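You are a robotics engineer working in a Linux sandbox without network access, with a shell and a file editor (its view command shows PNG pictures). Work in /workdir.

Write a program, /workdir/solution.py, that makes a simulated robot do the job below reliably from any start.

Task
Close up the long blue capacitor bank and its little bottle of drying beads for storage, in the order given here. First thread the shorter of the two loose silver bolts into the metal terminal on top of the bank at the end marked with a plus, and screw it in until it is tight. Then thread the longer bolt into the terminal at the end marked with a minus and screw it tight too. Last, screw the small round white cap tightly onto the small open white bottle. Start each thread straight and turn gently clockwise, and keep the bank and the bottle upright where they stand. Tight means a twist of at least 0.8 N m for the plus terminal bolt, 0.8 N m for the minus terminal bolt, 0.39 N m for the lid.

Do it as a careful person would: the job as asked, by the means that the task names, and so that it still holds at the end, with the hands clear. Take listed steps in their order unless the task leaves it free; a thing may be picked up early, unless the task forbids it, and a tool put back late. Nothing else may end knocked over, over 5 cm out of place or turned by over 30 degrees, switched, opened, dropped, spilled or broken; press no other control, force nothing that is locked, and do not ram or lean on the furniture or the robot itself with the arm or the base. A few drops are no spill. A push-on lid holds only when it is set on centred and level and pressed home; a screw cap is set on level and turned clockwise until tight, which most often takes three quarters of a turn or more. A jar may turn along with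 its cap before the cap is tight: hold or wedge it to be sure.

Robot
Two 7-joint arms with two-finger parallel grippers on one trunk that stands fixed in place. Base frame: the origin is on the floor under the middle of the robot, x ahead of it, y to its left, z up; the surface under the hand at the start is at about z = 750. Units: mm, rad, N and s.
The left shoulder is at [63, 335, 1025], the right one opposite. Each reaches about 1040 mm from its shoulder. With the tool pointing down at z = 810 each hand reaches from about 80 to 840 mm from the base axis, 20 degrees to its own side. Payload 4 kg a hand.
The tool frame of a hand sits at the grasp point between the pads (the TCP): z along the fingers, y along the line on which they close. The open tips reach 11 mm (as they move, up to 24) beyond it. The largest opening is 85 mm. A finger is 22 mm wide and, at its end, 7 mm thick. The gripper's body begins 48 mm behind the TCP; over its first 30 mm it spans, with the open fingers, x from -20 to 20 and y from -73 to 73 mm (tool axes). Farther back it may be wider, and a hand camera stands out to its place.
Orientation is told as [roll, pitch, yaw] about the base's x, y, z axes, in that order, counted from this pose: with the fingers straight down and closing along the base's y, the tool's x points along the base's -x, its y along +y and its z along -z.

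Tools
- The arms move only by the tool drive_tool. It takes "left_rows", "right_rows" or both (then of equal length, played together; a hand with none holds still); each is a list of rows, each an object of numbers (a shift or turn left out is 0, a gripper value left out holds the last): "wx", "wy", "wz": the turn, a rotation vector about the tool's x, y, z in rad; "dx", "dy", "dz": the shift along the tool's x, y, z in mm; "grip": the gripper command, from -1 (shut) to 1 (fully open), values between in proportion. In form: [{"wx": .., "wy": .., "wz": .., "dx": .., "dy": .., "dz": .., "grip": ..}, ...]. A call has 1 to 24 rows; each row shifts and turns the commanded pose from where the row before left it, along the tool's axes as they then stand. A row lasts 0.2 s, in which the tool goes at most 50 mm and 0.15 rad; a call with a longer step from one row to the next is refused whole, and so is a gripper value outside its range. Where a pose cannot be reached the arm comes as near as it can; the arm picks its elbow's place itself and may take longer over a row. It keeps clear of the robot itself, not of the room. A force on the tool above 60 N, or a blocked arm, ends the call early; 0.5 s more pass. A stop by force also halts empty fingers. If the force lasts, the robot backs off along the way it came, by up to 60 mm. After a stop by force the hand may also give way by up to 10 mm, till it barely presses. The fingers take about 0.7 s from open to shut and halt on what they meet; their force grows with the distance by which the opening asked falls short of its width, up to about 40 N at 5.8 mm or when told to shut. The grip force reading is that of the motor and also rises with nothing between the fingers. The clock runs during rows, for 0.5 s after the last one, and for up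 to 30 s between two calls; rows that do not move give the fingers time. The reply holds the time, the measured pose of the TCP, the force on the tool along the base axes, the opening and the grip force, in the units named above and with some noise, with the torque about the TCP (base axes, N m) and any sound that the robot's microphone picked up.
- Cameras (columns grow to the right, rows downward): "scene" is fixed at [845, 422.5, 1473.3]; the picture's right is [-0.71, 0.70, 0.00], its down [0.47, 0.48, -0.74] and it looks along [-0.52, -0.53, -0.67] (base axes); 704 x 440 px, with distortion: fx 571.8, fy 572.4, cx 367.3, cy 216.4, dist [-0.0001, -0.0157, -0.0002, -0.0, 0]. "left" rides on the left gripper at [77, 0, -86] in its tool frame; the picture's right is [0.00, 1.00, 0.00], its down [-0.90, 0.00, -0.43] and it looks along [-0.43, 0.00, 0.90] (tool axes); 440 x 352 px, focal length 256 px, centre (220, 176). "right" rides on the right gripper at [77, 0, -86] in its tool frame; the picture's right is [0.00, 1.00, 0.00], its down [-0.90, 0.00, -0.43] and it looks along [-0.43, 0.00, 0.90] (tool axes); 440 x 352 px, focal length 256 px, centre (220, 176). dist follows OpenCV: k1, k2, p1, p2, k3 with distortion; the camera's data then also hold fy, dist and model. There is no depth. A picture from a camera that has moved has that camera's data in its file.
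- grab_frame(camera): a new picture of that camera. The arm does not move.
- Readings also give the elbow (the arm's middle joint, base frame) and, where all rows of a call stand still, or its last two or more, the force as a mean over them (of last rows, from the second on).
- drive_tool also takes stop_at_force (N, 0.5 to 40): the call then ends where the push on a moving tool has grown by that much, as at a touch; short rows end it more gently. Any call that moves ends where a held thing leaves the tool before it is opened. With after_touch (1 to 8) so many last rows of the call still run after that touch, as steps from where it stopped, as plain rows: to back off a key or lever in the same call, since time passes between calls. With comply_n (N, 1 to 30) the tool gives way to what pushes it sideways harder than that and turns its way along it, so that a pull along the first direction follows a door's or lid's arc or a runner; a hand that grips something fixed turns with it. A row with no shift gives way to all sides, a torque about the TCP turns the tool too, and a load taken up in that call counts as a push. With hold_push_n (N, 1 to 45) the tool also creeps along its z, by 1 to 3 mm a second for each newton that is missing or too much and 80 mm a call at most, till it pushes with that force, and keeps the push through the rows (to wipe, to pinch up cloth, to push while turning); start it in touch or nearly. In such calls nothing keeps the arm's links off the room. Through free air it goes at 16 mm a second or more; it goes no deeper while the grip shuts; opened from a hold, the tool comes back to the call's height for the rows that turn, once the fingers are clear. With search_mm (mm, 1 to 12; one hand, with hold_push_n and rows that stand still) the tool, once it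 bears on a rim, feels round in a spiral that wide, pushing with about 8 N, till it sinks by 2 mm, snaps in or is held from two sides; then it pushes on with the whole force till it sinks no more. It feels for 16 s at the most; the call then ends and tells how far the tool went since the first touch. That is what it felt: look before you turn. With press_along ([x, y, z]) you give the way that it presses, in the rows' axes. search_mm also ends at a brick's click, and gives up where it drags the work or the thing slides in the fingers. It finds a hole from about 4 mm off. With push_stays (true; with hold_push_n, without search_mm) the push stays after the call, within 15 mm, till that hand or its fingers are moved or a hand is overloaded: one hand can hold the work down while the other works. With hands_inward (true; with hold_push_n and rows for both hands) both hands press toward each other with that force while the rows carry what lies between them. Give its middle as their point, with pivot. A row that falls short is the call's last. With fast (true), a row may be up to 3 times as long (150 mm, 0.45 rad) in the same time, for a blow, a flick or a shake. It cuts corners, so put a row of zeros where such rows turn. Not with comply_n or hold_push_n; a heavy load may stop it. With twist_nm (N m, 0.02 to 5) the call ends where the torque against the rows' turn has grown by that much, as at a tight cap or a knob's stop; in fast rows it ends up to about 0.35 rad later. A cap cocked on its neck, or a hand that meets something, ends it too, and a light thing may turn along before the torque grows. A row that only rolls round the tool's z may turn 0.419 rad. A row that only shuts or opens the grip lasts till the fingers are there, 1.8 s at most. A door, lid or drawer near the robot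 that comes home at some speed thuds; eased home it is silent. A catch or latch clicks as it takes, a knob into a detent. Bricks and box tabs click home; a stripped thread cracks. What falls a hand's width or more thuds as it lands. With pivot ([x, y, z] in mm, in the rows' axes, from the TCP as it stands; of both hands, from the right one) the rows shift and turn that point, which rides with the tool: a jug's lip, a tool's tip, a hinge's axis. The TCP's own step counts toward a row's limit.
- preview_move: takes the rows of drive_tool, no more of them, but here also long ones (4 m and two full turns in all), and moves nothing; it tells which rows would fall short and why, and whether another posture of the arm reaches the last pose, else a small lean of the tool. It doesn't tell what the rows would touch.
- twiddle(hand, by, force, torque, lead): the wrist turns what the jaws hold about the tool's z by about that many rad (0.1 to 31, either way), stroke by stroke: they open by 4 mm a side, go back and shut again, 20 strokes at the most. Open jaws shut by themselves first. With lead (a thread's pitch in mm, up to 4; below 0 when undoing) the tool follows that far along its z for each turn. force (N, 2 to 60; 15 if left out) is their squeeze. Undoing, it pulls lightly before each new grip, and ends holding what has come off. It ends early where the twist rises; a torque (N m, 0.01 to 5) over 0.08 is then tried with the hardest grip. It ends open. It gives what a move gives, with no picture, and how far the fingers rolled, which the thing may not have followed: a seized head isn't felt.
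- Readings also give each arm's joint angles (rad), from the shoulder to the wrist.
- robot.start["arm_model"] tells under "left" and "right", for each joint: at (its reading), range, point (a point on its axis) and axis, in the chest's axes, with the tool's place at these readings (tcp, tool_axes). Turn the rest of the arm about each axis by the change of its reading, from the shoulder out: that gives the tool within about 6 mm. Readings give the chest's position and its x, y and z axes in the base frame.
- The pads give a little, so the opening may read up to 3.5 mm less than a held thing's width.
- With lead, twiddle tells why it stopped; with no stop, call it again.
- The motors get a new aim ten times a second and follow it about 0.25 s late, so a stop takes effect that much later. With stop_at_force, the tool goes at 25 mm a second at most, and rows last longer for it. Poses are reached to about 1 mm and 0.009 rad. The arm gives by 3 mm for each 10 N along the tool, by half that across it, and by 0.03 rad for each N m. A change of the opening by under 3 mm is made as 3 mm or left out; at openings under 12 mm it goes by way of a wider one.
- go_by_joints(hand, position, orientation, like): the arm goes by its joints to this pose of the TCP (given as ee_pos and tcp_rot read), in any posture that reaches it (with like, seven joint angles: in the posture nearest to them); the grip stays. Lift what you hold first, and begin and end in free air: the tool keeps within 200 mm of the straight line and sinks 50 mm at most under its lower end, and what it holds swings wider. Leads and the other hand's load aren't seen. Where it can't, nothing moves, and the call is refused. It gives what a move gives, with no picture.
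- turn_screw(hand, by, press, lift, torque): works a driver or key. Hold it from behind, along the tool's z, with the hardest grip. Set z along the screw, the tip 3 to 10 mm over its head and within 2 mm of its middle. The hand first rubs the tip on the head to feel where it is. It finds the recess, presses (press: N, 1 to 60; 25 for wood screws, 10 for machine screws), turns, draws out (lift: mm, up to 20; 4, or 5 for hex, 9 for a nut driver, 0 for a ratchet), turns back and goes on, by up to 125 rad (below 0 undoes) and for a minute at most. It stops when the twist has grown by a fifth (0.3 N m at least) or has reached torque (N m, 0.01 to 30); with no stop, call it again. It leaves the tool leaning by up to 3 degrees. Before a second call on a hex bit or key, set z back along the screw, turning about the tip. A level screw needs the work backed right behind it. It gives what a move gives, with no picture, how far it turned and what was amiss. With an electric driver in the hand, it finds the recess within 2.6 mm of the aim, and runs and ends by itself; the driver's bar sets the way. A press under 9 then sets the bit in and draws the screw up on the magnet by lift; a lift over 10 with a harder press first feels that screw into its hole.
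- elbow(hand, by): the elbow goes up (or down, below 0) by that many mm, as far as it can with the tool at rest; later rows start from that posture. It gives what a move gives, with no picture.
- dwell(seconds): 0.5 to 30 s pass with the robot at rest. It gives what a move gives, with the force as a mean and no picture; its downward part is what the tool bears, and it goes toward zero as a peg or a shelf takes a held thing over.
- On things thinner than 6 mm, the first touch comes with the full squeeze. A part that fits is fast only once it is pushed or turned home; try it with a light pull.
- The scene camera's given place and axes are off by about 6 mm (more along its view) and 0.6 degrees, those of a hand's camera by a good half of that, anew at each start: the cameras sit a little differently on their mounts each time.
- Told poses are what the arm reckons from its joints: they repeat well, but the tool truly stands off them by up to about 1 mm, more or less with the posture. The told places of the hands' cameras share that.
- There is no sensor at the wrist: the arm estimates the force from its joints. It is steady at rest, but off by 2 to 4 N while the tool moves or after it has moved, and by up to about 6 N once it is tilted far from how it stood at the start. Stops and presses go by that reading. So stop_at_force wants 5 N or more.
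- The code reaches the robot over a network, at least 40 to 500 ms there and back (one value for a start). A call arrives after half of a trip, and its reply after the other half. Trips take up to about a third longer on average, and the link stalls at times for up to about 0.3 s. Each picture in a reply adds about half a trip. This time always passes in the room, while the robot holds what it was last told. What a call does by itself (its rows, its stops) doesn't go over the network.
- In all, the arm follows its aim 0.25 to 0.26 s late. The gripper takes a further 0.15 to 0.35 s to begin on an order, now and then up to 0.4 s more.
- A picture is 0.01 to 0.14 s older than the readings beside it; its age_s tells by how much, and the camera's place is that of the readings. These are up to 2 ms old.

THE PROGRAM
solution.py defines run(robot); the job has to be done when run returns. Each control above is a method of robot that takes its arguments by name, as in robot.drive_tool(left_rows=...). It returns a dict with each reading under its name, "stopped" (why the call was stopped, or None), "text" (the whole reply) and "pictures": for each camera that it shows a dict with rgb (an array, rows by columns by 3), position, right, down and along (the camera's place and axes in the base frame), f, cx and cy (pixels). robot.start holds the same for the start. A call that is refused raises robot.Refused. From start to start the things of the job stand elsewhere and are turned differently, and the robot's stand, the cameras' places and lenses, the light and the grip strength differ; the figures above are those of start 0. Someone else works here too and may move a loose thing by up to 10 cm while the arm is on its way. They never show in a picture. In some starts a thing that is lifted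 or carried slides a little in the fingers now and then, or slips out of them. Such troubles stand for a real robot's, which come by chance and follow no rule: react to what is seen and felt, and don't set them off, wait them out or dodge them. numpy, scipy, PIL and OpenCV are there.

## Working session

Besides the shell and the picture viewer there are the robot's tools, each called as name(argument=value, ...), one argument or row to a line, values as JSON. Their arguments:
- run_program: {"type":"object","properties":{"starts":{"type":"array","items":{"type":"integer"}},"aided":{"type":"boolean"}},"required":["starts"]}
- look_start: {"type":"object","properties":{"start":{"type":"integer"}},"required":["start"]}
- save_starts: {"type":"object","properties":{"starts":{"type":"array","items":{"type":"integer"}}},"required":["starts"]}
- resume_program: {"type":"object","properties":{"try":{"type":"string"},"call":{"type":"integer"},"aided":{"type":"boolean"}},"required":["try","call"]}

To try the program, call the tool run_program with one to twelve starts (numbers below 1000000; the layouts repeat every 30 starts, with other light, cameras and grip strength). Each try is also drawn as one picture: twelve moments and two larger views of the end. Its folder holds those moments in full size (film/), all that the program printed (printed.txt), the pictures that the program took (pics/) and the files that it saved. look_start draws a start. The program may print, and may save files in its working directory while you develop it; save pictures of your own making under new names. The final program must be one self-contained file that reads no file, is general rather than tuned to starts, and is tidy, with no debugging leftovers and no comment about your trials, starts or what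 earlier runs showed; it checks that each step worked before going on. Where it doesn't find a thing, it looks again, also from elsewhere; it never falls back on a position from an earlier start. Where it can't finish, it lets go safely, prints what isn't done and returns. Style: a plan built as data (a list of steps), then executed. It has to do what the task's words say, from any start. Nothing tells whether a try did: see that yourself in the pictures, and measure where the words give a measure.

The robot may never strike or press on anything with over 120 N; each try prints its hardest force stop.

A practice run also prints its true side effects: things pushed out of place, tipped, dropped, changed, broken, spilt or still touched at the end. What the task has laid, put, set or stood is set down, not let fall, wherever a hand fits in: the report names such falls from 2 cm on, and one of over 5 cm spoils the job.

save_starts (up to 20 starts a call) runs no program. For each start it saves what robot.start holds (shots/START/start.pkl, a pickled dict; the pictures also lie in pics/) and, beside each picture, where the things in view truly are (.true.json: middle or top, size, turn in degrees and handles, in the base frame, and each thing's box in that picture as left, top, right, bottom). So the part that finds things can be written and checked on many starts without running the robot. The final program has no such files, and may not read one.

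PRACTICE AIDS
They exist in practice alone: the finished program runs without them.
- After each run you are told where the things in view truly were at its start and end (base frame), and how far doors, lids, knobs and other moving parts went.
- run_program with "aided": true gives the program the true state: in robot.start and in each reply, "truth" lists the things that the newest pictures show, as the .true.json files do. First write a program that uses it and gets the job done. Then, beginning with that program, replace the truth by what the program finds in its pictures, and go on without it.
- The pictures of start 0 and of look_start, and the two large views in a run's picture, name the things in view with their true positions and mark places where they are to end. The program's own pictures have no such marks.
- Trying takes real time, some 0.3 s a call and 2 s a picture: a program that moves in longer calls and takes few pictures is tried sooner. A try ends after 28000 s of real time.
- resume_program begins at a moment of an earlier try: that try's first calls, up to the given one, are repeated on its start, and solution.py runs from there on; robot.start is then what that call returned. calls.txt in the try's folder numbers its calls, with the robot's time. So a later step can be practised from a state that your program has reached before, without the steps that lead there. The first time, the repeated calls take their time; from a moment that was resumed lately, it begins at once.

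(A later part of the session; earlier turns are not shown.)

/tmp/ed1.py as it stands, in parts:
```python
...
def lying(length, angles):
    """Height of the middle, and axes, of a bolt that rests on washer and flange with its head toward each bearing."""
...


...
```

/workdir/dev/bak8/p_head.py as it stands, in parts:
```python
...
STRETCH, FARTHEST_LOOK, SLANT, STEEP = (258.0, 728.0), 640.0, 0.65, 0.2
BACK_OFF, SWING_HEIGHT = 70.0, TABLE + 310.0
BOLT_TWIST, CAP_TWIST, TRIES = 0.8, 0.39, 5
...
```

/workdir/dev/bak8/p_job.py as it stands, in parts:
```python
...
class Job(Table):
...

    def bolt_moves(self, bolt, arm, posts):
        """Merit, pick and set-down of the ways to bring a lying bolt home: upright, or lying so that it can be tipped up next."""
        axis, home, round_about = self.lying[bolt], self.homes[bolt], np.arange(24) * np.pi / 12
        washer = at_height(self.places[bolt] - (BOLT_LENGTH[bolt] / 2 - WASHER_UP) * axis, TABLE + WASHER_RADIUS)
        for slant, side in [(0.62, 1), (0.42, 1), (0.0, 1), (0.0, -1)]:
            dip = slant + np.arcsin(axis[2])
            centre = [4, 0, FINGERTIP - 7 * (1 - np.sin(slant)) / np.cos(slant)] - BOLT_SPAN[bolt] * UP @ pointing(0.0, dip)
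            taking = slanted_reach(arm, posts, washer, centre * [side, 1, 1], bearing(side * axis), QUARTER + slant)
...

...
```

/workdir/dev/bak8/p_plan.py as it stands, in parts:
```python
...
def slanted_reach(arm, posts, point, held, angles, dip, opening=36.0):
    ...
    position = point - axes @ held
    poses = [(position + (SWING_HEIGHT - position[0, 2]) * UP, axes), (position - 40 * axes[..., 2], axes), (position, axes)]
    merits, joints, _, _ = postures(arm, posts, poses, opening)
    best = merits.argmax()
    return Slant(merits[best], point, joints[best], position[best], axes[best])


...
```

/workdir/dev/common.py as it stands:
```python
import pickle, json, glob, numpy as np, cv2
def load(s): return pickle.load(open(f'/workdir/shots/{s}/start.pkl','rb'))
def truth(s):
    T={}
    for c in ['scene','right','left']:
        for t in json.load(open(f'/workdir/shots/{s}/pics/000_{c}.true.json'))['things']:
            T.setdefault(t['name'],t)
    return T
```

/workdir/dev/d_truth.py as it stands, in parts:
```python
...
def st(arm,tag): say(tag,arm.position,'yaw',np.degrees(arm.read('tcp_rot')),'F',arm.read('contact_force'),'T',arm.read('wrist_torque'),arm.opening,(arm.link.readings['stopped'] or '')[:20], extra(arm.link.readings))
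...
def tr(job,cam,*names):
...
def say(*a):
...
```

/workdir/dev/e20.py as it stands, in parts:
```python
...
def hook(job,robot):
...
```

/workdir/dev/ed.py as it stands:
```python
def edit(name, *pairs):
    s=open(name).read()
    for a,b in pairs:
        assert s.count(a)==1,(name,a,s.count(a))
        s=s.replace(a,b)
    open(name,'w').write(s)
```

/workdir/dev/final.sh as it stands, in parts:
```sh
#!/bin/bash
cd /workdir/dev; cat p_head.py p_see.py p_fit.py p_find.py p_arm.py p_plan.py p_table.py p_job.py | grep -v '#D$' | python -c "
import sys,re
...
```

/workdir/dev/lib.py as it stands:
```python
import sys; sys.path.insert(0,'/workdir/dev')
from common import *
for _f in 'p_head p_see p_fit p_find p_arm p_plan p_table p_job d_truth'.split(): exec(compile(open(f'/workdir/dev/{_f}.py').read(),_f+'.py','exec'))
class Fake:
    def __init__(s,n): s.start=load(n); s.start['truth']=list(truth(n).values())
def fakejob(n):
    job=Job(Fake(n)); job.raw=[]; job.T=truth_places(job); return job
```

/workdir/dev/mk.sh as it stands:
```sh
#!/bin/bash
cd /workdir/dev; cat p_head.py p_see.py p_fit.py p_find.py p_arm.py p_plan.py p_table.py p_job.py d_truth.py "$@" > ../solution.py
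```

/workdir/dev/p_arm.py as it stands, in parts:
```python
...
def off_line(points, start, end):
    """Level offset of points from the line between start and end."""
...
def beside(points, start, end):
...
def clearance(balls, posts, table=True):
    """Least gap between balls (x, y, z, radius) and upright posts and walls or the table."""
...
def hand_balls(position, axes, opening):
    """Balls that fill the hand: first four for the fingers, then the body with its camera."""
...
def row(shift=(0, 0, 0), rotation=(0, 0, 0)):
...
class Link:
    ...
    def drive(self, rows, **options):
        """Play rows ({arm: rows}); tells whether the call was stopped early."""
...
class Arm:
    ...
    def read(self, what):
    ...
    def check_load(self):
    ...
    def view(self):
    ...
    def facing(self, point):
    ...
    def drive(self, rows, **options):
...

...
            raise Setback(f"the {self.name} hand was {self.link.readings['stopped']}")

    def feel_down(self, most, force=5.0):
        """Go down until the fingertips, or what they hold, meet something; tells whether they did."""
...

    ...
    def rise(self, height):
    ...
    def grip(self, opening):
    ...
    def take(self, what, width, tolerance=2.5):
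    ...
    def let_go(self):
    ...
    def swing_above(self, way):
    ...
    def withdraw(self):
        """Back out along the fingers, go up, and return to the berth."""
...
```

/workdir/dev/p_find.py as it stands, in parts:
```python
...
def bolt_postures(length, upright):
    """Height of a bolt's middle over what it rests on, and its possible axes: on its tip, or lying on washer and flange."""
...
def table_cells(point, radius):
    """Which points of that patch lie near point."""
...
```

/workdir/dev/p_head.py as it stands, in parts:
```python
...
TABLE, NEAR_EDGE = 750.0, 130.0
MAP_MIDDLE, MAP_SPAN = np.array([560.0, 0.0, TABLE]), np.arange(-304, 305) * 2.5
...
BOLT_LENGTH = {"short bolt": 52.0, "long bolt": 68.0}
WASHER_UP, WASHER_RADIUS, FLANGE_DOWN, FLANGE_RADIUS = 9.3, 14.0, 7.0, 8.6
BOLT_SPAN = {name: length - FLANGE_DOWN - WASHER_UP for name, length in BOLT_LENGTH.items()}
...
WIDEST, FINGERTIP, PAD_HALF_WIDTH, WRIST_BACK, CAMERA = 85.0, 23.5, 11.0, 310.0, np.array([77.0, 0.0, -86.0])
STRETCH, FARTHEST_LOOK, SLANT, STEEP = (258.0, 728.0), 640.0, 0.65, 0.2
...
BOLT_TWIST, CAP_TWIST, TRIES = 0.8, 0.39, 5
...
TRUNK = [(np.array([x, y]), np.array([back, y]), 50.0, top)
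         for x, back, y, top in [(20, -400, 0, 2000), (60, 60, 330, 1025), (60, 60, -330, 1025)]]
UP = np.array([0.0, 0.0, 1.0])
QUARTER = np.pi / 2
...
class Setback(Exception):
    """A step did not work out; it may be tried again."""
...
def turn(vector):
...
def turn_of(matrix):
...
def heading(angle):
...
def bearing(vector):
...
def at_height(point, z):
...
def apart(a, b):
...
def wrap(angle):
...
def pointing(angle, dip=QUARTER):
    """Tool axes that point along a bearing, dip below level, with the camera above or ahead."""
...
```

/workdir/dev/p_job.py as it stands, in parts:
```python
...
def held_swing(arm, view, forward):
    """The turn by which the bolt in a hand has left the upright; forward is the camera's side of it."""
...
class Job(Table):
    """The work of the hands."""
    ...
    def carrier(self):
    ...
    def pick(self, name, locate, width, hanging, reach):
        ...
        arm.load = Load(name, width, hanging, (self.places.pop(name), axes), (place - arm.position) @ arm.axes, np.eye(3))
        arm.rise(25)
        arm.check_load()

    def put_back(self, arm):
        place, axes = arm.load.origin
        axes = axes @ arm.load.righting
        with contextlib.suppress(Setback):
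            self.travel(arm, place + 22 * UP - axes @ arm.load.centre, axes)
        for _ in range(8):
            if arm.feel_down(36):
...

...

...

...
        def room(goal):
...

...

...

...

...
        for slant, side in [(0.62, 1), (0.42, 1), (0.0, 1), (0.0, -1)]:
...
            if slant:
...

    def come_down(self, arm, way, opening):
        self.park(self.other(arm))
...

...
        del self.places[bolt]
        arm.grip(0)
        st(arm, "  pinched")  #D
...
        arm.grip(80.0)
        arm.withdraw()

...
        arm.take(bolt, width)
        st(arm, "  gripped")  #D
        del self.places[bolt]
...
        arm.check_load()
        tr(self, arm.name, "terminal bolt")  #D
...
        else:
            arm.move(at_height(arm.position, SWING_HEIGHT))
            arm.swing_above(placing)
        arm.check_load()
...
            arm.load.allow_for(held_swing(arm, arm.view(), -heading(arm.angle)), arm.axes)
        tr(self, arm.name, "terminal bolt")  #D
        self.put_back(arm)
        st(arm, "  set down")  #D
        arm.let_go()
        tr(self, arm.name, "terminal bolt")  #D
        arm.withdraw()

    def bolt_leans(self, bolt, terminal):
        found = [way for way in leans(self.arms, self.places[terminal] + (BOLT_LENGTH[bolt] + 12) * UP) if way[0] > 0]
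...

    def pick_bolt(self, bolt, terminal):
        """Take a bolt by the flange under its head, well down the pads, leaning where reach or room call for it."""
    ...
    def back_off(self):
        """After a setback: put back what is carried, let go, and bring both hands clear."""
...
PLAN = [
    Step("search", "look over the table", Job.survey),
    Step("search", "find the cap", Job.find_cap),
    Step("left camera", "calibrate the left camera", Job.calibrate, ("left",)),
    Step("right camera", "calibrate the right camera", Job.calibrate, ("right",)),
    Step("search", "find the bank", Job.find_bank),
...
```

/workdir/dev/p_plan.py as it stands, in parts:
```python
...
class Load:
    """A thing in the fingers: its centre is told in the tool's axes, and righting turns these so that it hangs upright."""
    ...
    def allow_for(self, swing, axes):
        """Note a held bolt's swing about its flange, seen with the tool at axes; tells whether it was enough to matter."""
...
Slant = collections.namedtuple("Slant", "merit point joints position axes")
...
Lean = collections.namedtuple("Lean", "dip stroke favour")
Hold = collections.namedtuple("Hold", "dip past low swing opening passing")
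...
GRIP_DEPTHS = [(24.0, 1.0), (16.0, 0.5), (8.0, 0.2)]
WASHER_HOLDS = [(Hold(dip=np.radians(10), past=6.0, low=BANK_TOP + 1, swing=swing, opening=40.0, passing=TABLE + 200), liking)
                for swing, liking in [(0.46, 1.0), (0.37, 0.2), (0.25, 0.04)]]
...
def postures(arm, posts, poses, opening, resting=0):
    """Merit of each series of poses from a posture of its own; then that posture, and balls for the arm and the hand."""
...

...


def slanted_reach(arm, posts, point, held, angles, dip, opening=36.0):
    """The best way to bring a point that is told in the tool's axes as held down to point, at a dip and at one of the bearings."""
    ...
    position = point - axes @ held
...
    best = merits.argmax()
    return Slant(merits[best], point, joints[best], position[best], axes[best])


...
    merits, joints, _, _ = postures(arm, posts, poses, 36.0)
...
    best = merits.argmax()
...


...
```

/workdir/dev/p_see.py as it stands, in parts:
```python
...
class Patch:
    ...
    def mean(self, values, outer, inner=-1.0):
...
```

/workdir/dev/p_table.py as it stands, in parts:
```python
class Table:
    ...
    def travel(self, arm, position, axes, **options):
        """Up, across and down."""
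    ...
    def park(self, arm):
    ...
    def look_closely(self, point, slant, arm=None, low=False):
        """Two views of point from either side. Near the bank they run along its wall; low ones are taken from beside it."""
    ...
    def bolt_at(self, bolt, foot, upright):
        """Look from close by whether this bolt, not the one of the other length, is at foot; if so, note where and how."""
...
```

```bash
cd /workdir/dev; cat > ch4.py <<'E'
from ed import edit
edit('p_head.py',("BACK_OFF, SWING_HEIGHT = 70.0, TABLE + 310.0","BACK_OFF, LIFT, SWING_HEIGHT = 70.0, 25.0, TABLE + 310.0"))
edit('p_arm.py',('''    def feel_down(self, most, force=5.0):''','''    def glide(self, path):
        """Go through a series of nearby poses, from the first of them."""
        rows = [row(a.T @ (there - here), turn_of(a.T @ b)) for (here, a), (there, b) in zip(path, path[1:])]
        if self.drive(rows, stop_at_force=15):
            raise Setback(f"the {self.name} hand was {self.link.readings['stopped']}")

    def feel_down(self, most, force=5.0):'''))
edit('p_plan.py',
('''Lean = collections''','''Carry = collections.namedtuple("Carry", "merit arm taking placing upright path", defaults=[()])
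Lean = collections'''),
('''def slanted_reach(''','''def descent(position, axes):
    """The poses by which a hand comes down to a pose from free air."""
    return [(position + (SWING_HEIGHT - position[0, 2]) * UP, axes), (position - 40 * axes[..., 2], axes), (position, axes)]


def slanted_reach('''),
('''    poses = [(position + (SWING_HEIGHT - position[0, 2]) * UP, axes), (position - 40 * axes[..., 2], axes), (position, axes)]
    merits, joints, _, _ = postures(arm, posts, poses, opening)
    best = merits.argmax()
    return Slant(merits[best], point, joints[best], position[best], axes[best])
''','''    merits, joints, _, _ = postures(arm, posts, descent(position, axes), opening)
    best = merits.argmax()
    return Slant(merits[best], point, joints[best], position[best], axes[best])


def low_carry(arm, posts, held, points, angles, dips):
    """The best way to bring held from a first point, bearing and dip to the last ones, just above the table."""
    track = np.linspace(*points, 25)
    axes = np.array([pointing(angle, dip) for angle, dip in zip(np.linspace(*angles, 25), np.linspace(*dips, 25))])
    positions = track[:, None] - axes @ held
    path = list(zip(positions + LIFT * UP, axes))
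    poses = descent(positions[0], axes[0]) + path[4:-1:4] + descent(positions[-1], axes[-1])[::-1]
    merits, joints, _, _ = postures(arm, posts, poses, 36.0)
    merits *= clearance(np.c_[track[8:] + LIFT * UP, [WASHER_RADIUS] * 17], posts, table=False) > 0
    best = merits.argmax()
    taking, placing = (Slant(merits[best], track[i], joints[best], positions[i, best], axes[i, best]) for i in (0, -1))
    return Carry(merits[best], arm, taking, placing, dips[0] != dips[1], [(place[best], tool[best]) for place, tool in path])
'''))
s=open('p_job.py').read()
a=s.index('    def bolt_moves('); b=s.index('    def come_down(')
s=s[:a]+'''    def lying_washer(self, bolt):
        return at_height(self.places[bolt] - (BOLT_LENGTH[bolt] / 2 - WASHER_UP) * self.lying[bolt], TABLE + WASHER_RADIUS)

    def flange_grip(self, bolt, slant):
        """Where a lying bolt's washer is in the axes of a hand that takes it at a slant, and the dip that brings it upright."""
        dip = slant + np.arcsin(self.lying[bolt][2])
        return [4, 0, FINGERTIP - 7 * (1 - np.sin(slant)) / np.cos(slant)] - BOLT_SPAN[bolt] * UP @ pointing(0.0, dip), dip

    def open_spot(self, start, posts, distances):
        """The spot of bare table, at one of these distances from start, with the most room on the way to it."""
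        def room(goal):
            path = np.pad(np.linspace(start, goal, 4), [(0, 0), (0, 1)])[:, None]
            return clearance(path, posts, table=False).clip(max=130).sum() * self.first_bare[table_cells(goal, 60)].mean() ** 2

        return max(np.vstack([start + distance * heading(np.arange(12) * np.pi / 6) for distance in distances]), key=room)

    def low_moves(self, bolt, arm, posts):
        """Ways that keep a lying bolt just above the table: to tip it upright, or to lay it so that this can be done next."""
        def tipping(start, goal, lies, slant):
            held, dip = self.flange_grip(bolt, slant)
            angles = lies, lies + np.resize(np.linspace(-1.5, 1.5, 7), len(lies))
            return low_carry(arm, posts, held, (start, at_height(goal, TABLE + WASHER_UP)), angles, (QUARTER + slant, dip))

        washer, lie = self.lying_washer(bolt), bearing(self.lying[bolt])
        spot = self.open_spot(washer, posts, (20, 70, 120))
        for goal, slant in itertools.product((washer, spot), (0.62, 0.42)):
            yield tipping(washer, goal, np.full(70, lie), slant)
        handy = tipping(spot, spot, np.repeat(np.arange(24) * np.pi / 12, 21), 0.62)
        change = wrap(bearing(handy.taking.axes[:, 0]) - lie)
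        for side in (1, -1):
            first, held = np.full(30, bearing(side * self.lying[bolt])), self.flange_grip(bolt, 0.0)[0] * [side, 1, 1]
            laying = low_carry(arm, posts, held, (washer, spot), (first, first + change), (QUARTER, QUARTER))
            yield laying._replace(merit=0.2 * handy.merit * laying.merit)

    def high_moves(self, bolt, arm, posts):
        """Ways to bring a lying bolt home through free air: upright, or lying so that it can be tipped up next."""
        washer, home, round_about = self.lying_washer(bolt), self.homes[bolt], np.arange(24) * np.pi / 12
        for slant, side in [(0.62, 1), (0.42, 1), (0.0, 1), (0.0, -1)]:
            held, dip = self.flange_grip(bolt, slant)
            taking = slanted_reach(arm, posts, washer, held * [side, 1, 1], bearing(side * self.lying[bolt]), QUARTER + slant)
            if slant:
                placing = slanted_reach(arm, posts, home, held, round_about, dip)
            else:
                handy = slanted_reach(arm, posts, at_height(home, washer[2]), held, round_about, QUARTER + 0.62)
                placing = slanted_reach(arm, posts, handy.point, held * [side, 1, 1], bearing(side * handy.axes[:, 0]), QUARTER)
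            yield Carry((slant + 0.03) * taking.merit * placing.merit, arm, taking, placing, slant > 0)

    def sliding_moves(self, bolt, arm, posts):
        """Ways to slide a lying bolt into the open, with the hand leaning off the bank's wall."""
        middle, away = at_height(self.places[bolt], TABLE + 10), off_line(self.places[bolt], self.places["plus"], self.places["minus"])
        goal = self.open_spot(middle, posts, (75,))
        for aside, dip in itertools.product((0.0, -0.6, 0.6), (0.75, 1.0, 1.25)):
            start, end = (slanted_reach(arm, posts, point, [-3, 0, FINGERTIP - 3], bearing(-away) + aside, dip, 80.0)
                          for point in (middle, goal))
            yield Carry(np.cos(aside) * start.merit * end.merit, arm, start, end, False)

    def best_move(self, bolt):
        """The first kind of move for a lying bolt that has enough merit; those that come near the clutter are the last resort."""
        for moves, least, ignored in [(self.low_moves, 0.03, []), (self.high_moves, 0.003, []), (self.sliding_moves, 0.02, []),
                                      (self.high_moves, 0.0, ["clutter"]), (self.sliding_moves, 0.0, ["clutter"])]:
            posts = self.posts([bolt, *ignored]) + TRUNK
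            move = max((move for arm in self.arms for move in moves(bolt, arm, posts)), key=by_score)
            say("  ", moves.__name__, float(move.merit), move.arm.name, move.upright, move.taking.point, np.degrees(bearing(self.lying[bolt])), move.taking.joints, move.placing.point, np.degrees(bearing(move.placing.axes[:, 0])))  #D
            if move.merit > least:
                return self.draw_out if moves == self.sliding_moves else self.carry_over, move
        raise Setback(f"there is no room to take the lying {bolt}")

    def stand_bolt(self, bolt):
        """Stand a bolt that has fallen over on its foot again."""
        for _ in range(5):
            if bolt not in self.lying:
                return
            perform, move = self.best_move(bolt)
            perform(bolt, move)
            if not self.bolt_at(bolt, at_height(move.placing.point, TABLE), move.upright):
                raise Setback(f"the {bolt} did not stay as it was set down")
        raise Setback(f"the {bolt} cannot be stood up")

'''+s[b:]
a=s.index('    def draw_out('); b=s.index('    def bolt_leans(')
s=s[:a]+'''    def draw_out(self, bolt, move):
        """Pinch a bolt that lies too near other things, however it comes to hand, and slide it clear."""
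        arm = move.arm
        self.come_down(arm, move.taking, 80.0)
        del self.places[bolt]
        arm.grip(0)
        st(arm, "  pinched")  #D
        arm.move(move.placing.position + 2 * UP, move.placing.axes, step=10, stop_at_force=15)
        arm.grip(80.0)
        arm.withdraw()

    def carry_over(self, bolt, move):
        """Take a lying bolt in one posture of the arm and set it down in another."""
        arm, placing, width = move.arm, move.placing, 2 * FLANGE_RADIUS
        self.come_down(arm, move.taking, width + 17)
        arm.take(bolt, width)
        st(arm, "  gripped")  #D
        del self.places[bolt]
        arm.load = Load(bolt, width, 60.0, (placing.point, placing.axes), (move.taking.point - arm.position) @ arm.axes, np.eye(3))
        arm.rise(LIFT)
        arm.check_load()
        tr(self, arm.name, "terminal bolt")  #D
        if move.path:
            arm.glide(move.path)
        else:
            arm.move(at_height(arm.position, SWING_HEIGHT))
            arm.swing_above(placing)
        arm.check_load()
        st(arm, "  carried")  #D
        self.hover(arm)
        if move.upright:
            arm.load.allow_for(held_swing(arm, arm.view(), -heading(arm.angle)), arm.axes)
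        tr(self, arm.name, "terminal bolt")  #D
        self.put_back(arm)
        st(arm, "  set down")  #D
        arm.let_go()
        tr(self, arm.name, "terminal bolt")  #D
        arm.withdraw()

'''+s[b:]
open('p_job.py','w').write(s)
edit('p_job.py',('''    def put_back(self, arm):
        place, axes = arm.load.origin
        axes = axes @ arm.load.righting
        with contextlib.suppress(Setback):
            self.travel(arm, place + 22 * UP - axes @ arm.load.centre, axes)
''','''    def hover(self, arm):
        """Hold a load a little above the place where it is to be set down."""
        place, axes = arm.load.origin
        axes = axes @ arm.load.righting
        position = place + 22 * UP - axes @ arm.load.centre
        if apart(arm.position, position) < 30:
            arm.move(position, axes)
        else:
            self.travel(arm, position, axes)

    def put_back(self, arm):
        with contextlib.suppress(Setback):
            self.hover(arm)
'''),("        arm.rise(25)\n","        arm.rise(LIFT)\n"))
E
python ch4.py && cat > t61.py <<'E'
from lib import *
import time,sys
import lib
lib.LOG=open('/dev/null','w')
for n in map(int,sys.argv[1:]):
    rng=np.random.default_rng(n); out=[]
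    for k in range(6):
        j=fakejob(n); j.homes={b:j.places[b] for b in BOLT_LENGTH}
        edge=j.homes['long bolt'][0]-110
        X,Y=np.meshgrid(MAP_SPAN+MAP_MIDDLE[0],MAP_SPAN+MAP_MIDDLE[1]); j.first_bare=(X>edge)&(X<edge+380)
        b=list(BOLT_LENGTH)[k%2]
        if b=='long bolt': j.mounted['short bolt']='plus'; del j.places['short bolt']
        P,M=j.places['plus'],j.places['minus']
        while True:
            p=j.homes[b]+[rng.uniform(-70,200),rng.uniform(-200,200),0]
            if clearance(np.array([[*p,25]]),j.posts([b]),False)>0: break
        j.places[b]=p; j.lying[b]=bolt_postures(BOLT_LENGTH[b],False)[1][rng.integers(120)]
        t=time.time(); seq=[]
        for _ in range(4):
            try: f,m=j.best_move(b)
            except Setback: seq.append('X'); break
            seq.append(('s' if f==j.draw_out else 'l' if m.path else 'H')+('U' if m.upright else '')+'%.2f'%m.merit)
            if m.upright: break
            d=bearing(m.placing.axes[:,0])-bearing(m.taking.axes[:,0]); j.lying[b]=turn(d*UP)@j.lying[b]
            j.places[b]=at_height(m.placing.point+(f!=j.draw_out)*(BOLT_LENGTH[b]/2-WASHER_UP)*j.lying[b],759.3)
        out.append(f"{int(beside(p,P,M)-31)}:{'>'.join(seq)}({int(time.time()-t)}s)")
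    print(n,'  '.join(out),flush=True)
E
for g in "0 1 2 3 5" "7 9 13 21 22"; do OMP_NUM_THREADS=1 timeout 560 python t61.py $g > /tmp/t61_${g// /_}.txt 2>&1 & done; wait; cat /tmp/t61_*.txt
```

```text
python3.13: can't open file '/workdir/dev/t61.py': [Errno 2] No such file or directory
python3.13: can't open file '/workdir/dev/t61.py': [Errno 2] No such file or directoryTraceback (most recent call last):
  File "/workdir/dev/ch4.py", line 164, in <module>
    edit('p_job.py',('''    def put_back(self, arm):
    ~~~~^^^^^^^^^^^^^^^^^^^^^^^^^^^^^^^^^^^^^^^^^^^^
            place, axes = arm.load.origin
            ^^^^^^^^^^^^^^^^^^^^^^^^^^^^^
    ...<15 lines>...
                self.hover(arm)
                ^^^^^^^^^^^^^^^
    '''),("        arm.rise(25)\n","        arm.rise(LIFT)\n"))
    ^^^^^^^^^^^^^^^^^^^^^^^^^^^^^^^^^^^^^^^^^^^^^^^^^^^^^^^^^^^
  File "/workdir/dev/ed.py", line 4, in edit
    assert s.count(a)==1,(name,a,s.count(a))
           ^^^^^^^^^^^^^
AssertionError: ('p_job.py', '        arm.rise(25)\n', 2)
```

```bash
cd /workdir/dev; cp bak8/p_{head,arm,plan,job}.py .; sed -i 's/("        arm.rise(25)\\n","        arm.rise(LIFT)\\n")/("        arm.rise(25)\\n        arm.check_load()","        arm.rise(LIFT)\\n        arm.check_load()")/' ch4.py; python ch4.py; cat > t61.py <<'E'
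from lib import *
import time,sys
import lib
lib.LOG=open('/dev/null','w')
for n in map(int,sys.argv[1:]):
    rng=np.random.default_rng(n); out=[]
    for k in range(6):
        j=fakejob(n); j.homes={b:j.places[b] for b in BOLT_LENGTH}
        edge=j.homes['long bolt'][0]-110
        X,Y=np.meshgrid(MAP_SPAN+MAP_MIDDLE[0],MAP_SPAN+MAP_MIDDLE[1]); j.first_bare=(X>edge)&(X<edge+380)
        b=list(BOLT_LENGTH)[k%2]
        if b=='long bolt': j.mounted['short bolt']='plus'; del j.places['short bolt']
        P,M=j.places['plus'],j.places['minus']
        while True:
            p=j.homes[b]+[rng.uniform(-70,200),rng.uniform(-200,200),0]
            if clearance(np.array([[*p,25]]),j.posts([b]),False)>0: break
        j.places[b]=p; j.lying[b]=bolt_postures(BOLT_LENGTH[b],False)[1][rng.integers(120)]
        t=time.time(); seq=[]
        for _ in range(4):
            try: f,m=j.best_move(b)
            except Setback: seq.append('X'); break
            seq.append(('s' if f==j.draw_out else 'l' if m.path else 'H')+('U' if m.upright else '')+'%.2f'%m.merit)
            if m.upright: break
            d=bearing(m.placing.axes[:,0])-bearing(m.taking.axes[:,0]); j.lying[b]=turn(d*UP)@j.lying[b]
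            j.places[b]=at_height(m.placing.point+(f!=j.draw_out)*(BOLT_LENGTH[b]/2-WASHER_UP)*j.lying[b],759.3)
        out.append(f"{int(beside(p,P,M)-31)}:{'>'.join(seq)}({int(time.time()-t)}s)")
    print(n,'  '.join(out),flush=True)
E
for g in "0 1 2 3 5" "7 9 13 21 22"; do OMP_NUM_THREADS=1 timeout 560 python t61.py $g > /tmp/t61_${g// /_}.txt 2>&1 & done; wait; cat /tmp/t61_*.txt
```

```text
0 95:lU0.98(4s)  187:l0.09>lU0.95(7s)  44:lU0.58(3s)  35:s1.00>l0.06>lU1.00(16s)  99:lU0.76(3s)  78:lU0.17(3s)
1 37:s1.00>lU0.57(12s)  100:lU0.16(3s)  26:X(13s)  77:lU0.16(3s)  70:s0.83>l0.04>lU0.51(16s)  36:s0.75>l0.06>l0.09>lU0.80(20s)
2 34:lU0.55(3s)  142:lU0.27(3s)  50:lU0.33(3s)  99:l0.08>lU0.43(7s)  39:HU0.60(5s)  92:lU0.30(3s)
3 199:lU0.67(3s)  84:l0.13>lU1.00(7s)  122:lU0.81(3s)  46:s1.00>lU0.62(12s)  136:lU0.99(3s)  145:lU0.83(3s)
5 93:H0.03>HU0.06(12s)  105:lU0.12(3s)  40:HU0.00(6s)  162:lU0.56(3s)  25:s0.01>H0.03>HU0.06(26s)  177:lU0.66(3s)
7 66:s1.00>l0.20>lU1.00(17s)  72:HU0.42(6s)  106:l0.03>lU0.53(7s)  52:lU0.36(3s)  102:lU0.98(3s)  120:l0.09>lU0.91(7s)
9 57:lU0.19(3s)  100:lU0.16(3s)  231:lU0.11(3s)  26:X(13s)  137:l0.06>lU0.66(7s)  64:X(13s)
13 163:lU0.47(3s)  75:H0.03>l0.10>lU1.00(14s)  37:X(13s)  63:s1.00>lU0.38(12s)  69:s1.00>l0.08>lU0.89(16s)  220:lU0.71(3s)
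21 98:lU0.98(3s)  177:lU0.49(3s)  89:lU0.96(3s)  30:s0.83>l0.14>lU1.00(17s)  205:l0.12>lU1.00(7s)  77:H0.02>l0.11>l0.10>lU0.53(17s)
22 87:s1.00>s1.00>s1.00>s1.00(34s)  114:lU1.00(3s)  85:l0.20>lU1.00(7s)  100:s0.63>lU1.00(12s)  88:HU0.04(5s)  71:s0.80>l0.12>lU1.00(16s)
```

```bash
cd /workdir/dev; cat > t62.py <<'E'
from lib import *
import time,sys
import lib
lib.LOG=sys.stdout
for n,kk in [(1,2),(9,3),(9,5),(13,2),(22,0),(5,4)]:
    rng=np.random.default_rng(n); out=[]
    for k in range(6):
        j=fakejob(n); j.homes={b:j.places[b] for b in BOLT_LENGTH}
        edge=j.homes['long bolt'][0]-110
        X,Y=np.meshgrid(MAP_SPAN+MAP_MIDDLE[0],MAP_SPAN+MAP_MIDDLE[1]); j.first_bare=(X>edge)&(X<edge+380)
        b=list(BOLT_LENGTH)[k%2]
        if b=='long bolt': j.mounted['short bolt']='plus'; del j.places['short bolt']
        P,M=j.places['plus'],j.places['minus']
        while True:
            p=j.homes[b]+[rng.uniform(-70,200),rng.uniform(-200,200),0]
            if clearance(np.array([[*p,25]]),j.posts([b]),False)>0: break
        j.places[b]=p; j.lying[b]=bolt_postures(BOLT_LENGTH[b],False)[1][rng.integers(120)]
        if k!=kk: continue
        print(n,k,b,{a:v[:2].round().tolist() for a,v in j.places.items()},np.degrees(bearing(j.lying[b])).round())
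        for _ in range(3):
            lib.LOG=open('/dev/null','w')
            try: f,m=j.best_move(b)
            except Setback: break
            print('   ',f.__name__,m.placing.point.round())
            if m.upright: break
            d=bearing(m.placing.axes[:,0])-bearing(m.taking.axes[:,0]); j.lying[b]=turn(d*UP)@j.lying[b]
            j.places[b]=at_height(m.placing.point+(f!=j.draw_out)*(BOLT_LENGTH[b]/2-WASHER_UP)*j.lying[b],759.3)
E
python t62.py
```

```text
1 2 short bolt {'plus': [465.0, -211.0], 'minus': [448.0, 115.0], 'short bolt': [523.0, -209.0], 'long bolt': [380.0, 30.0], 'cap': [370.0, 170.0], 'bottle': [455.0, 327.0]} 42.0
9 3 long bolt {'plus': [523.0, -286.0], 'minus': [506.0, 40.0], 'long bolt': [525.0, 94.0], 'cap': [320.0, 120.0], 'bottle': [489.0, 160.0]} -63.0
9 5 long bolt {'plus': [523.0, -286.0], 'minus': [506.0, 40.0], 'long bolt': [526.0, 133.0], 'cap': [320.0, 120.0], 'bottle': [489.0, 160.0]} 105.0
13 2 short bolt {'plus': [342.0, -177.0], 'minus': [668.0, -183.0], 'short bolt': [311.0, -116.0], 'long bolt': [380.0, -120.0], 'cap': [370.0, 20.0], 'bottle': [306.0, 13.0]} 45.0
22 0 short bolt {'plus': [416.0, 27.0], 'minus': [387.0, -298.0], 'short bolt': [284.0, -119.0], 'long bolt': [330.0, -20.0], 'cap': [320.0, 120.0], 'bottle': [399.0, 238.0]} 3.0
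    draw_out [ 284. -194.  760.]
    draw_out [ 284. -119.  760.]
    draw_out [ 284. -194.  760.]
5 4 short bolt {'plus': [513.0, 31.0], 'minus': [391.0, -272.0], 'short bolt': [366.0, -183.0], 'long bolt': [330.0, -20.0], 'cap': [320.0, 120.0], 'bottle': [259.0, 183.0]} -123.0
    draw_out [ 301. -145.  760.]
    carry_over [ 330. -180.  764.]
    carry_over [ 330. -180.  759.]
```

```bash
cd /workdir/dev; sed -i "s/for n,kk in .*/for n,kk in [(22,0),(7,0),(13,4)]:/; s/            lib.LOG=open('\/dev\/null','w')/            pass/" t62.py; python t62.py | cut -c1-200; cat e41.py | head -30; cat e51.py e50.py | head -60
```

```text
22 0 short bolt {'plus': [416.0, 27.0], 'minus': [387.0, -298.0], 'short bolt': [284.0, -119.0], 'long bolt': [330.0, -20.0], 'cap': [320.0, 120.0], 'bottle': [399.0, 238.0]} 3.0
   low_moves 0.0 left True [267.42, -119.59, 764.0] 3.0 [0.48, 0.98, -1.11, 0.78, 0.24, 1.89, -1.36] [267.42, -119.59, 759.3] -82.94
   high_moves 0.0 left True [267.42, -119.59, 764.0] 3.0 [0.48, 0.98, -1.11, 0.78, 0.24, 1.89, -1.36] [330.0, -180.0, 759.3] -60.0
   sliding_moves 1.0 left False [283.91, -118.72, 760.0] 3.0 [0.66, 0.58, -1.1, 1.39, 0.83, 1.51, -1.68] [283.91, -193.72, 760.0] -5.0
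    draw_out [ 284. -194.  760.]
   low_moves 0.0 left True [267.42, -194.59, 764.0] 3.0 [0.78, 1.13, -1.11, 0.24, 0.38, 2.0, -1.34] [267.42, -194.59, 759.3] -82.94
   high_moves 0.0 left True [267.42, -194.59, 764.0] 3.0 [0.78, 1.13, -1.11, 0.24, 0.38, 2.0, -1.34] [330.0, -180.0, 759.3] -60.0
   sliding_moves 1.0 left False [283.91, -193.72, 760.0] 3.0 [1.06, 0.6, -0.53, 1.12, 0.61, 1.46, -1.48] [283.91, -118.72, 760.0] -5.0
    draw_out [ 284. -119.  760.]
   low_moves 0.0 left True [267.42, -119.59, 764.0] 3.0 [0.48, 0.98, -1.11, 0.78, 0.24, 1.89, -1.36] [267.42, -119.59, 759.3] -82.94
   high_moves 0.0 left True [267.42, -119.59, 764.0] 3.0 [0.48, 0.98, -1.11, 0.78, 0.24, 1.89, -1.36] [330.0, -180.0, 759.3] -60.0
   sliding_moves 1.0 left False [283.91, -118.72, 760.0] 3.0 [0.66, 0.58, -1.1, 1.39, 0.83, 1.51, -1.68] [283.91, -193.72, 760.0] -5.0
    draw_out [ 284. -194.  760.]
7 0 short bolt {'plus': [672.0, -155.0], 'minus': [347.0, -178.0], 'short bolt': [479.0, -71.0], 'long bolt': [380.0, -70.0], 'cap': [370.0, 70.0], 'bottle': [303.0, 324.0]} -153.0
   low_moves 0.0 left True [493.49, -63.62, 764.0] -153.0 [0.66, 0.83, -1.1, 1.13, 1.28, 1.84, 1.15] [493.49, -63.62, 759.3] 121.06
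   high_moves 0.0 left True [493.49, -63.62, 764.0] -153.0 [0.66, 0.83, -1.1, 1.13, 1.28, 1.84, 1.15] [380.0, -230.0, 759.3] 0.0
   sliding_moves 1.0 left False [478.78, -71.11, 760.0] -153.0 [0.97, 0.47, 0.87, 1.7, -1.26, 1.25, 1.84] [516.28, -6.16, 760.0] -86.0
    draw_out [516.  -6. 760.]
   low_moves 0.2 left False [530.99, 1.33, 764.0] -153.0 [0.82, 0.63, 0.36, 0.95, -0.21, 1.6, -1.0] [550.99, 1.33, 764.0] -15.0
    carry_over [551.   1. 764.]
   low_moves 1.0 left True [550.99, 1.33, 764.0] 165.0 [0.57, 0.25, -0.26, 1.73, 0.58, 0.7, 2.24] [550.99, 1.33, 759.3] -109.06
    carry_over [551.   1. 759.]
13 4 short bolt {'plus': [342.0, -177.0], 'minus': [668.0, -183.0], 'short bolt': [530.0, -281.0], 'long bolt': [380.0, -120.0], 'cap': [370.0, 20.0], 'bottle': [306.0, 13.0]} 111.0
   low_moves 0.03 right False [535.7, -296.27, 764.0] 111.0 [0.1, 0.39, -0.05, 1.33, 0.02, 1.43, -1.35] [535.7, -416.27, 764.0] -45.0
   high_moves 0.0 right False [535.7, -296.27, 764.0] 111.0 [0.1, 0.39, -0.05, 1.33, 0.02, 1.43, -1.35] [380.0, -280.0, 764.0] 105.0
   sliding_moves 1.0 right False [529.78, -280.85, 760.0] 111.0 [-0.55, 0.55, -0.26, 1.42, -0.64, 1.49, 2.01] [529.78, -355.85, 760.0] 89.0
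    draw_out [ 530. -356.  760.]
   low_moves 0.08 right False [535.7, -371.27, 764.0] 111.0 [-0.64, 0.59, -1.1, 1.32, 0.52, 1.53, 1.53] [555.7, -371.27, 764.0] 150.0
    carry_over [ 556. -371.  764.]
   low_moves 0.89 right True [555.7, -371.27, 764.0] 150.0 [-0.75, 0.29, -1.1, 1.73, 0.66, 1.06, 2.05] [575.7, -371.27, 759.3] 64.06
    carry_over [ 576. -371.  759.]

def run(robot):
    job=Job(robot); hook(job,robot)
    job.survey(); job.find_cap(); job.calibrate('left'); job.calibrate('right'); T=truth_places(job)
    DATA={}
    def pack(views):
        out=[]
        for v in views:
            p=dict(v.picture); p['png']=cv2.imencode('.png',np.asarray(p.pop('rgb')))[1]
            arm=next(a for a,q in job.pictures if q is v.picture)
            out.append((p,arm.camera_error))
        return out
    def now(first):
        T={}
        for o in job.raw[first:]:
            for t in o.get('truth',[]): T[t['name']]=t
        return T
    def save(): pickle.dump(DATA,open('ident.pkl','wb'))
    DATA['T']=T; DATA['places']=dict(job.places); DATA['survey']=pack(job.views()); DATA['close']=[]
    views=job.views()
    found=sorted((max((standing_match(views,p,L) for L in (52,68)),key=by_score) for p in spots(views,'bolt') if all(apart(p,job.places[n])>28 for n in ('cap','bottle','short bolt','long bolt'))),key=by_score,reverse=True)
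    for name,p in [(n,job.places[n]) for n in BOLT_LENGTH]+[('false',f[1]) for f in found[:3]]:
        try:
            vs=job.look_closely(p,SLANT); DATA['close'].append((name,p,pack(vs)))
            say(name,p,[round(float(standing_match(vs,p,L)[0]),2) for L in (52,68)])
        except Setback as e: say('SETBACK',e)
    save()
    rng=np.random.default_rng(int(abs(job.places['plus'][0])*10))
    DATA['drops']={}
    for bolt,term in (('short bolt','plus'),('long bolt','minus'),('cap','bottle')):

normal=Job.twist_washer
def twist_probe(self, centres, hold):
    st_=self.stance[0]; holder,turner=st_.holder,st_.turner; c=centres[turner]; a0=turner.angle; p0=turner.position; ax=turner.axes
    def yaw():
        y=yaws(self,turner); return [float(y[0]),float(y[2])]
    say('RD',yaw())
    turner.take('washer',28); turner.drive(turner.rows_about(c,-0.2,step=0.04)+[{}]); turner.grip(hold.opening); turner.move(p0,ax,within=0.5); turner.take('washer',28)
    R=[]
    for i in range(22):
        turner.drive(turner.rows_about(c,0.018,step=0.021)+[{}]*3)
        R.append([float(np.degrees(wrap(a0-turner.angle))),float(turner.twist(c))]+yaw())
    say('CURVE',np.array(R)); turner.grip(hold.opening); turner.move(p0,ax,within=0.5)
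    t=normal(self,centres,hold)
    say('FINAL',yaw(),t)
    return 1.0
Job.twist_washer=twist_probe
def run(robot):
    job=Job(robot); hook(job,robot)
    job.survey(); job.find_cap(); job.calibrate('left'); job.calibrate('right'); truth_places(job)
    for f in (job.pick_bolt,job.start_bolt,job.run_down,job.tighten_bolt): f('short bolt','plus')

def twist_probe(self, centres, hold):
    st_=self.stance[0]; holder,turner=st_.holder,st_.turner
    angles={arm:arm.angle for arm in centres}; idle={a:0.0 for a in centres}
    def back(offset=0.0):
        self.link.drive({arm:[grip_row(hold.opening),{},{}] for arm in centres})
        self.link.drive({arm:arm.rows_about(c,wrap(arm.angle-angles[arm])+(offset if arm is turner else 0))+[{}] for arm,c in centres.items()})
    def steps(n):
        R=[]
        for _ in range(n):
            self.link.drive({arm:arm.rows_about(c,0.04,step=0.021)+[{}]*3 for arm,c in centres.items()})
            R.append([a.twist(centres[a])-idle[a] for a in (holder,turner)]+[holder.opening,turner.opening])
        return np.array(R)
    def yaw():
        y=yaws(self,turner); return y[0]-y[2]
    def take():
        for arm in centres: arm.take('washer',28)
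    n=int(hold.swing/0.04); R=steps(n); idle={holder:R[:,0].mean(),turner:R[:,1].mean()}; y0=yaw()
    speed=[('slow',0.02),('slow',0.02),('mid',0.06),('mid',0.06),('quick',0.14),('quick',0.14)]
    phase=[('off',0.05),('off',-0.05),('off',0.1),('off',-0.1)]
    order=[('off',0.0)]*3+(speed+phase if int(self.places['plus'][0]*10)%2 else phase+speed)+[('fast',0.24)]*2
    for kind,x in order:
        back(x if kind=='off' else 0.0); take()
        if kind=='off':
            R=steps(n); say('   h',R[:,0],'t',R[:,1],'oh',R[:,2],'ot',R[:,3]); p=peak(R[:,:2].sum(1))
        else:
            self.link.drive({arm:arm.rows_about(c,hold.swing,step=x)+[{}] for arm,c in centres.items()},**({'fast':True} if kind=='fast' else {})); p=0.0
        say('PROBE',kind,x,float((y0-yaw()+180)%360-180),float(p),float(turner.read('grasp_force')),yaws(self,turner)[2],extra(self.link.readings))
    back()
    return 1.0
Job.twist_washer=twist_probe
def run(robot):
    job=Job(robot); hook(job,robot)
    job.survey(); job.find_cap(); job.calibrate('left'); job.calibrate('right'); truth_places(job)
    for f in (job.pick_bolt,job.start_bolt,job.run_down,job.tighten_bolt): f('short bolt','plus')
```

```bash
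cd /workdir/dev; cat > ch5.py <<'E'
from ed import edit
edit('p_plan.py',
('def low_carry(arm, posts, held, points, angles, dips):','def low_carry(arm, posts, held, points, angles, dips, liking=1.0, opening=36.0, lift=LIFT):'),
('path = list(zip(positions + LIFT * UP, axes))','path = list(zip(positions + lift * UP, axes))'),
('''    merits, joints, _, _ = postures(arm, posts, poses, 36.0)
    merits *= clearance(np.c_[track[8:] + LIFT * UP, [WASHER_RADIUS] * 17], posts, table=False) > 0
''','''    merits, joints, _, _ = postures(arm, posts, poses, opening)
    merits *= liking * (clearance(np.pad(track[8:] + lift * UP, [(0, 0), (0, 1)]), posts, table=False) > WASHER_RADIUS)
'''))
edit('p_job.py',
('''            laying = low_carry(arm, posts, held, (washer, spot), (first, first + change), (QUARTER, QUARTER))
            yield laying._replace(merit=0.2 * handy.merit * laying.merit)
''','''            yield low_carry(arm, posts, held, (washer, spot), (first, first + change), (QUARTER, QUARTER), 0.2 * handy.merit)
'''),
('''        for aside, dip in itertools.product((0.0, -0.6, 0.6), (0.75, 1.0, 1.25)):
            start, end = (slanted_reach(arm, posts, point, [-3, 0, FINGERTIP - 3], bearing(-away) + aside, dip, 80.0)
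                          for point in (middle, goal))
            yield Carry(np.cos(aside) * start.merit * end.merit, arm, start, end, False)
''','''        for (asides, liking), dip in itertools.product(SLIDES, (0.75, 1.0, 1.25)):
            angles = bearing(-away) + np.outer(asides, np.ones(60))
            yield low_carry(arm, posts, [-3, 0, FINGERTIP - 3], (middle, goal), angles, (dip, dip), liking, opening=80.0, lift=2.0)
'''),
('''(self.low_moves, 0.03, []), (self.high_moves, 0.003, []), (self.sliding_moves, 0.02, []),''','''(self.low_moves, 0.02, []), (self.high_moves, 0.003, []), (self.sliding_moves, 0.02, []),'''),
('''        arm.move(move.placing.position + 2 * UP, move.placing.axes, step=10, stop_at_force=15)
''','''        arm.rise(2)
        arm.glide(move.path)
'''))
edit('p_plan.py',('''WASHER_HOLDS = [''','''SLIDES = [((0.0, -0.6), 1.0), ((0.0, 0.6), 1.0), ((0.0, 0.0), 0.8), ((-0.6, -0.6), 0.7), ((0.6, 0.6), 0.7)]
WASHER_HOLDS = ['''))
E
python ch5.py; cat > e71.py <<'E'

def run(robot):
    """practice: lay a bolt down on purpose, by opening the slanted hand just over the table, and stand it up again"""
    job=Job(robot); hook(job,robot)
    for s in PLAN[:10]: s.action(job,*s.things)
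    rng=np.random.default_rng(int(abs(job.places['plus'][0])*10))
    for k,(bolt,term) in enumerate([('short bolt','plus'),('long bolt','minus')]*2):
        try:
            job.pick_bolt(bolt,term); arm=job.carrier(); home=job.homes[bolt]
            for _ in range(2000):
                p=home+np.r_[rng.uniform(-20,140),rng.uniform(-150,150),0]
                ax=pointing(arm.facing(p)+rng.uniform(-2.5,2.5),np.arcsin(-arm.axes[2,2]))@turn(np.array([0,rng.choice([-1,1])*0.45,0]))
                if clearance(np.array([[*p,60]]),job.posts(),False)>0 and clearance(hand_balls(p+20*UP-ax@arm.load.centre,ax,60),job.posts()+TRUNK,False)>20 and p[0]>300: break
            with contextlib.suppress(OutOfReach): job.travel(arm,p+150*UP-ax@arm.load.centre,ax); arm.move(p+12*UP-ax@arm.load.centre,ax,step=20,stop_at_force=12)
            arm.grip(60); arm.load=None; arm.rise(120); job.park(arm)
            n=len(job.raw); job.look_closely(p,STEEP)
            T={t['name']:t for o in job.raw[n:] for t in o.get('truth',[])}[term+' terminal bolt']
            say('LAID',T); t0=job.link.readings['t']
            if not job.bolt_at(bolt,at_height(T['centre'],TABLE),T['tilt']<30): print(k,'not seen'); return
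            d=int(beside(job.places[bolt],job.places['plus'],job.places['minus'])-31)
            job.stand_bolt(bolt)
            T={t['name']:t for o in job.raw[-2:] for t in o.get('truth',[])}[term+' terminal bolt']
            print(k,bolt,'wall',d,'stood',T['tilt'],(job.places[bolt]-T['centre'])[:2].round(),int(job.link.readings['t']-t0),'s')
        except Setback as e:
            print(k,bolt,'SETBACK',e); say('SETBACK',e); job.back_off(); return
E
./mk.sh e71.py; for g in "1 22" "7 13"; do OMP_NUM_THREADS=1 timeout 560 python t61.py $g > /tmp/u61_${g// /_}.txt 2>&1 & done; wait; cat /tmp/u61_*.txt
```

```text
1 37:s1.00>H0.03>lU0.78(22s)  100:lU0.16(4s)  26:X(19s)  77:lU0.16(3s)  70:s0.94>lU0.19(15s)  36:s1.00>lU0.19(15s)
22 87:s1.00>s1.00>H0.03>HU0.06(35s)  114:lU1.00(3s)  85:l0.20>lU1.00(7s)  100:s0.53>lU1.00(14s)  88:HU0.04(6s)  71:s0.65>l0.12>lU1.00(18s)
7 66:s1.00>lU1.00(15s)  72:l0.02>lU0.72(7s)  106:l0.03>lU0.53(7s)  52:lU0.36(3s)  102:lU0.98(3s)  120:l0.09>lU0.91(8s)
13 163:lU0.47(3s)  75:H0.03>l0.10>lU1.00(14s)  37:X(19s)  63:s0.80>lU0.38(15s)  69:l0.03>lU0.95(8s)  220:lU0.71(3s)
```

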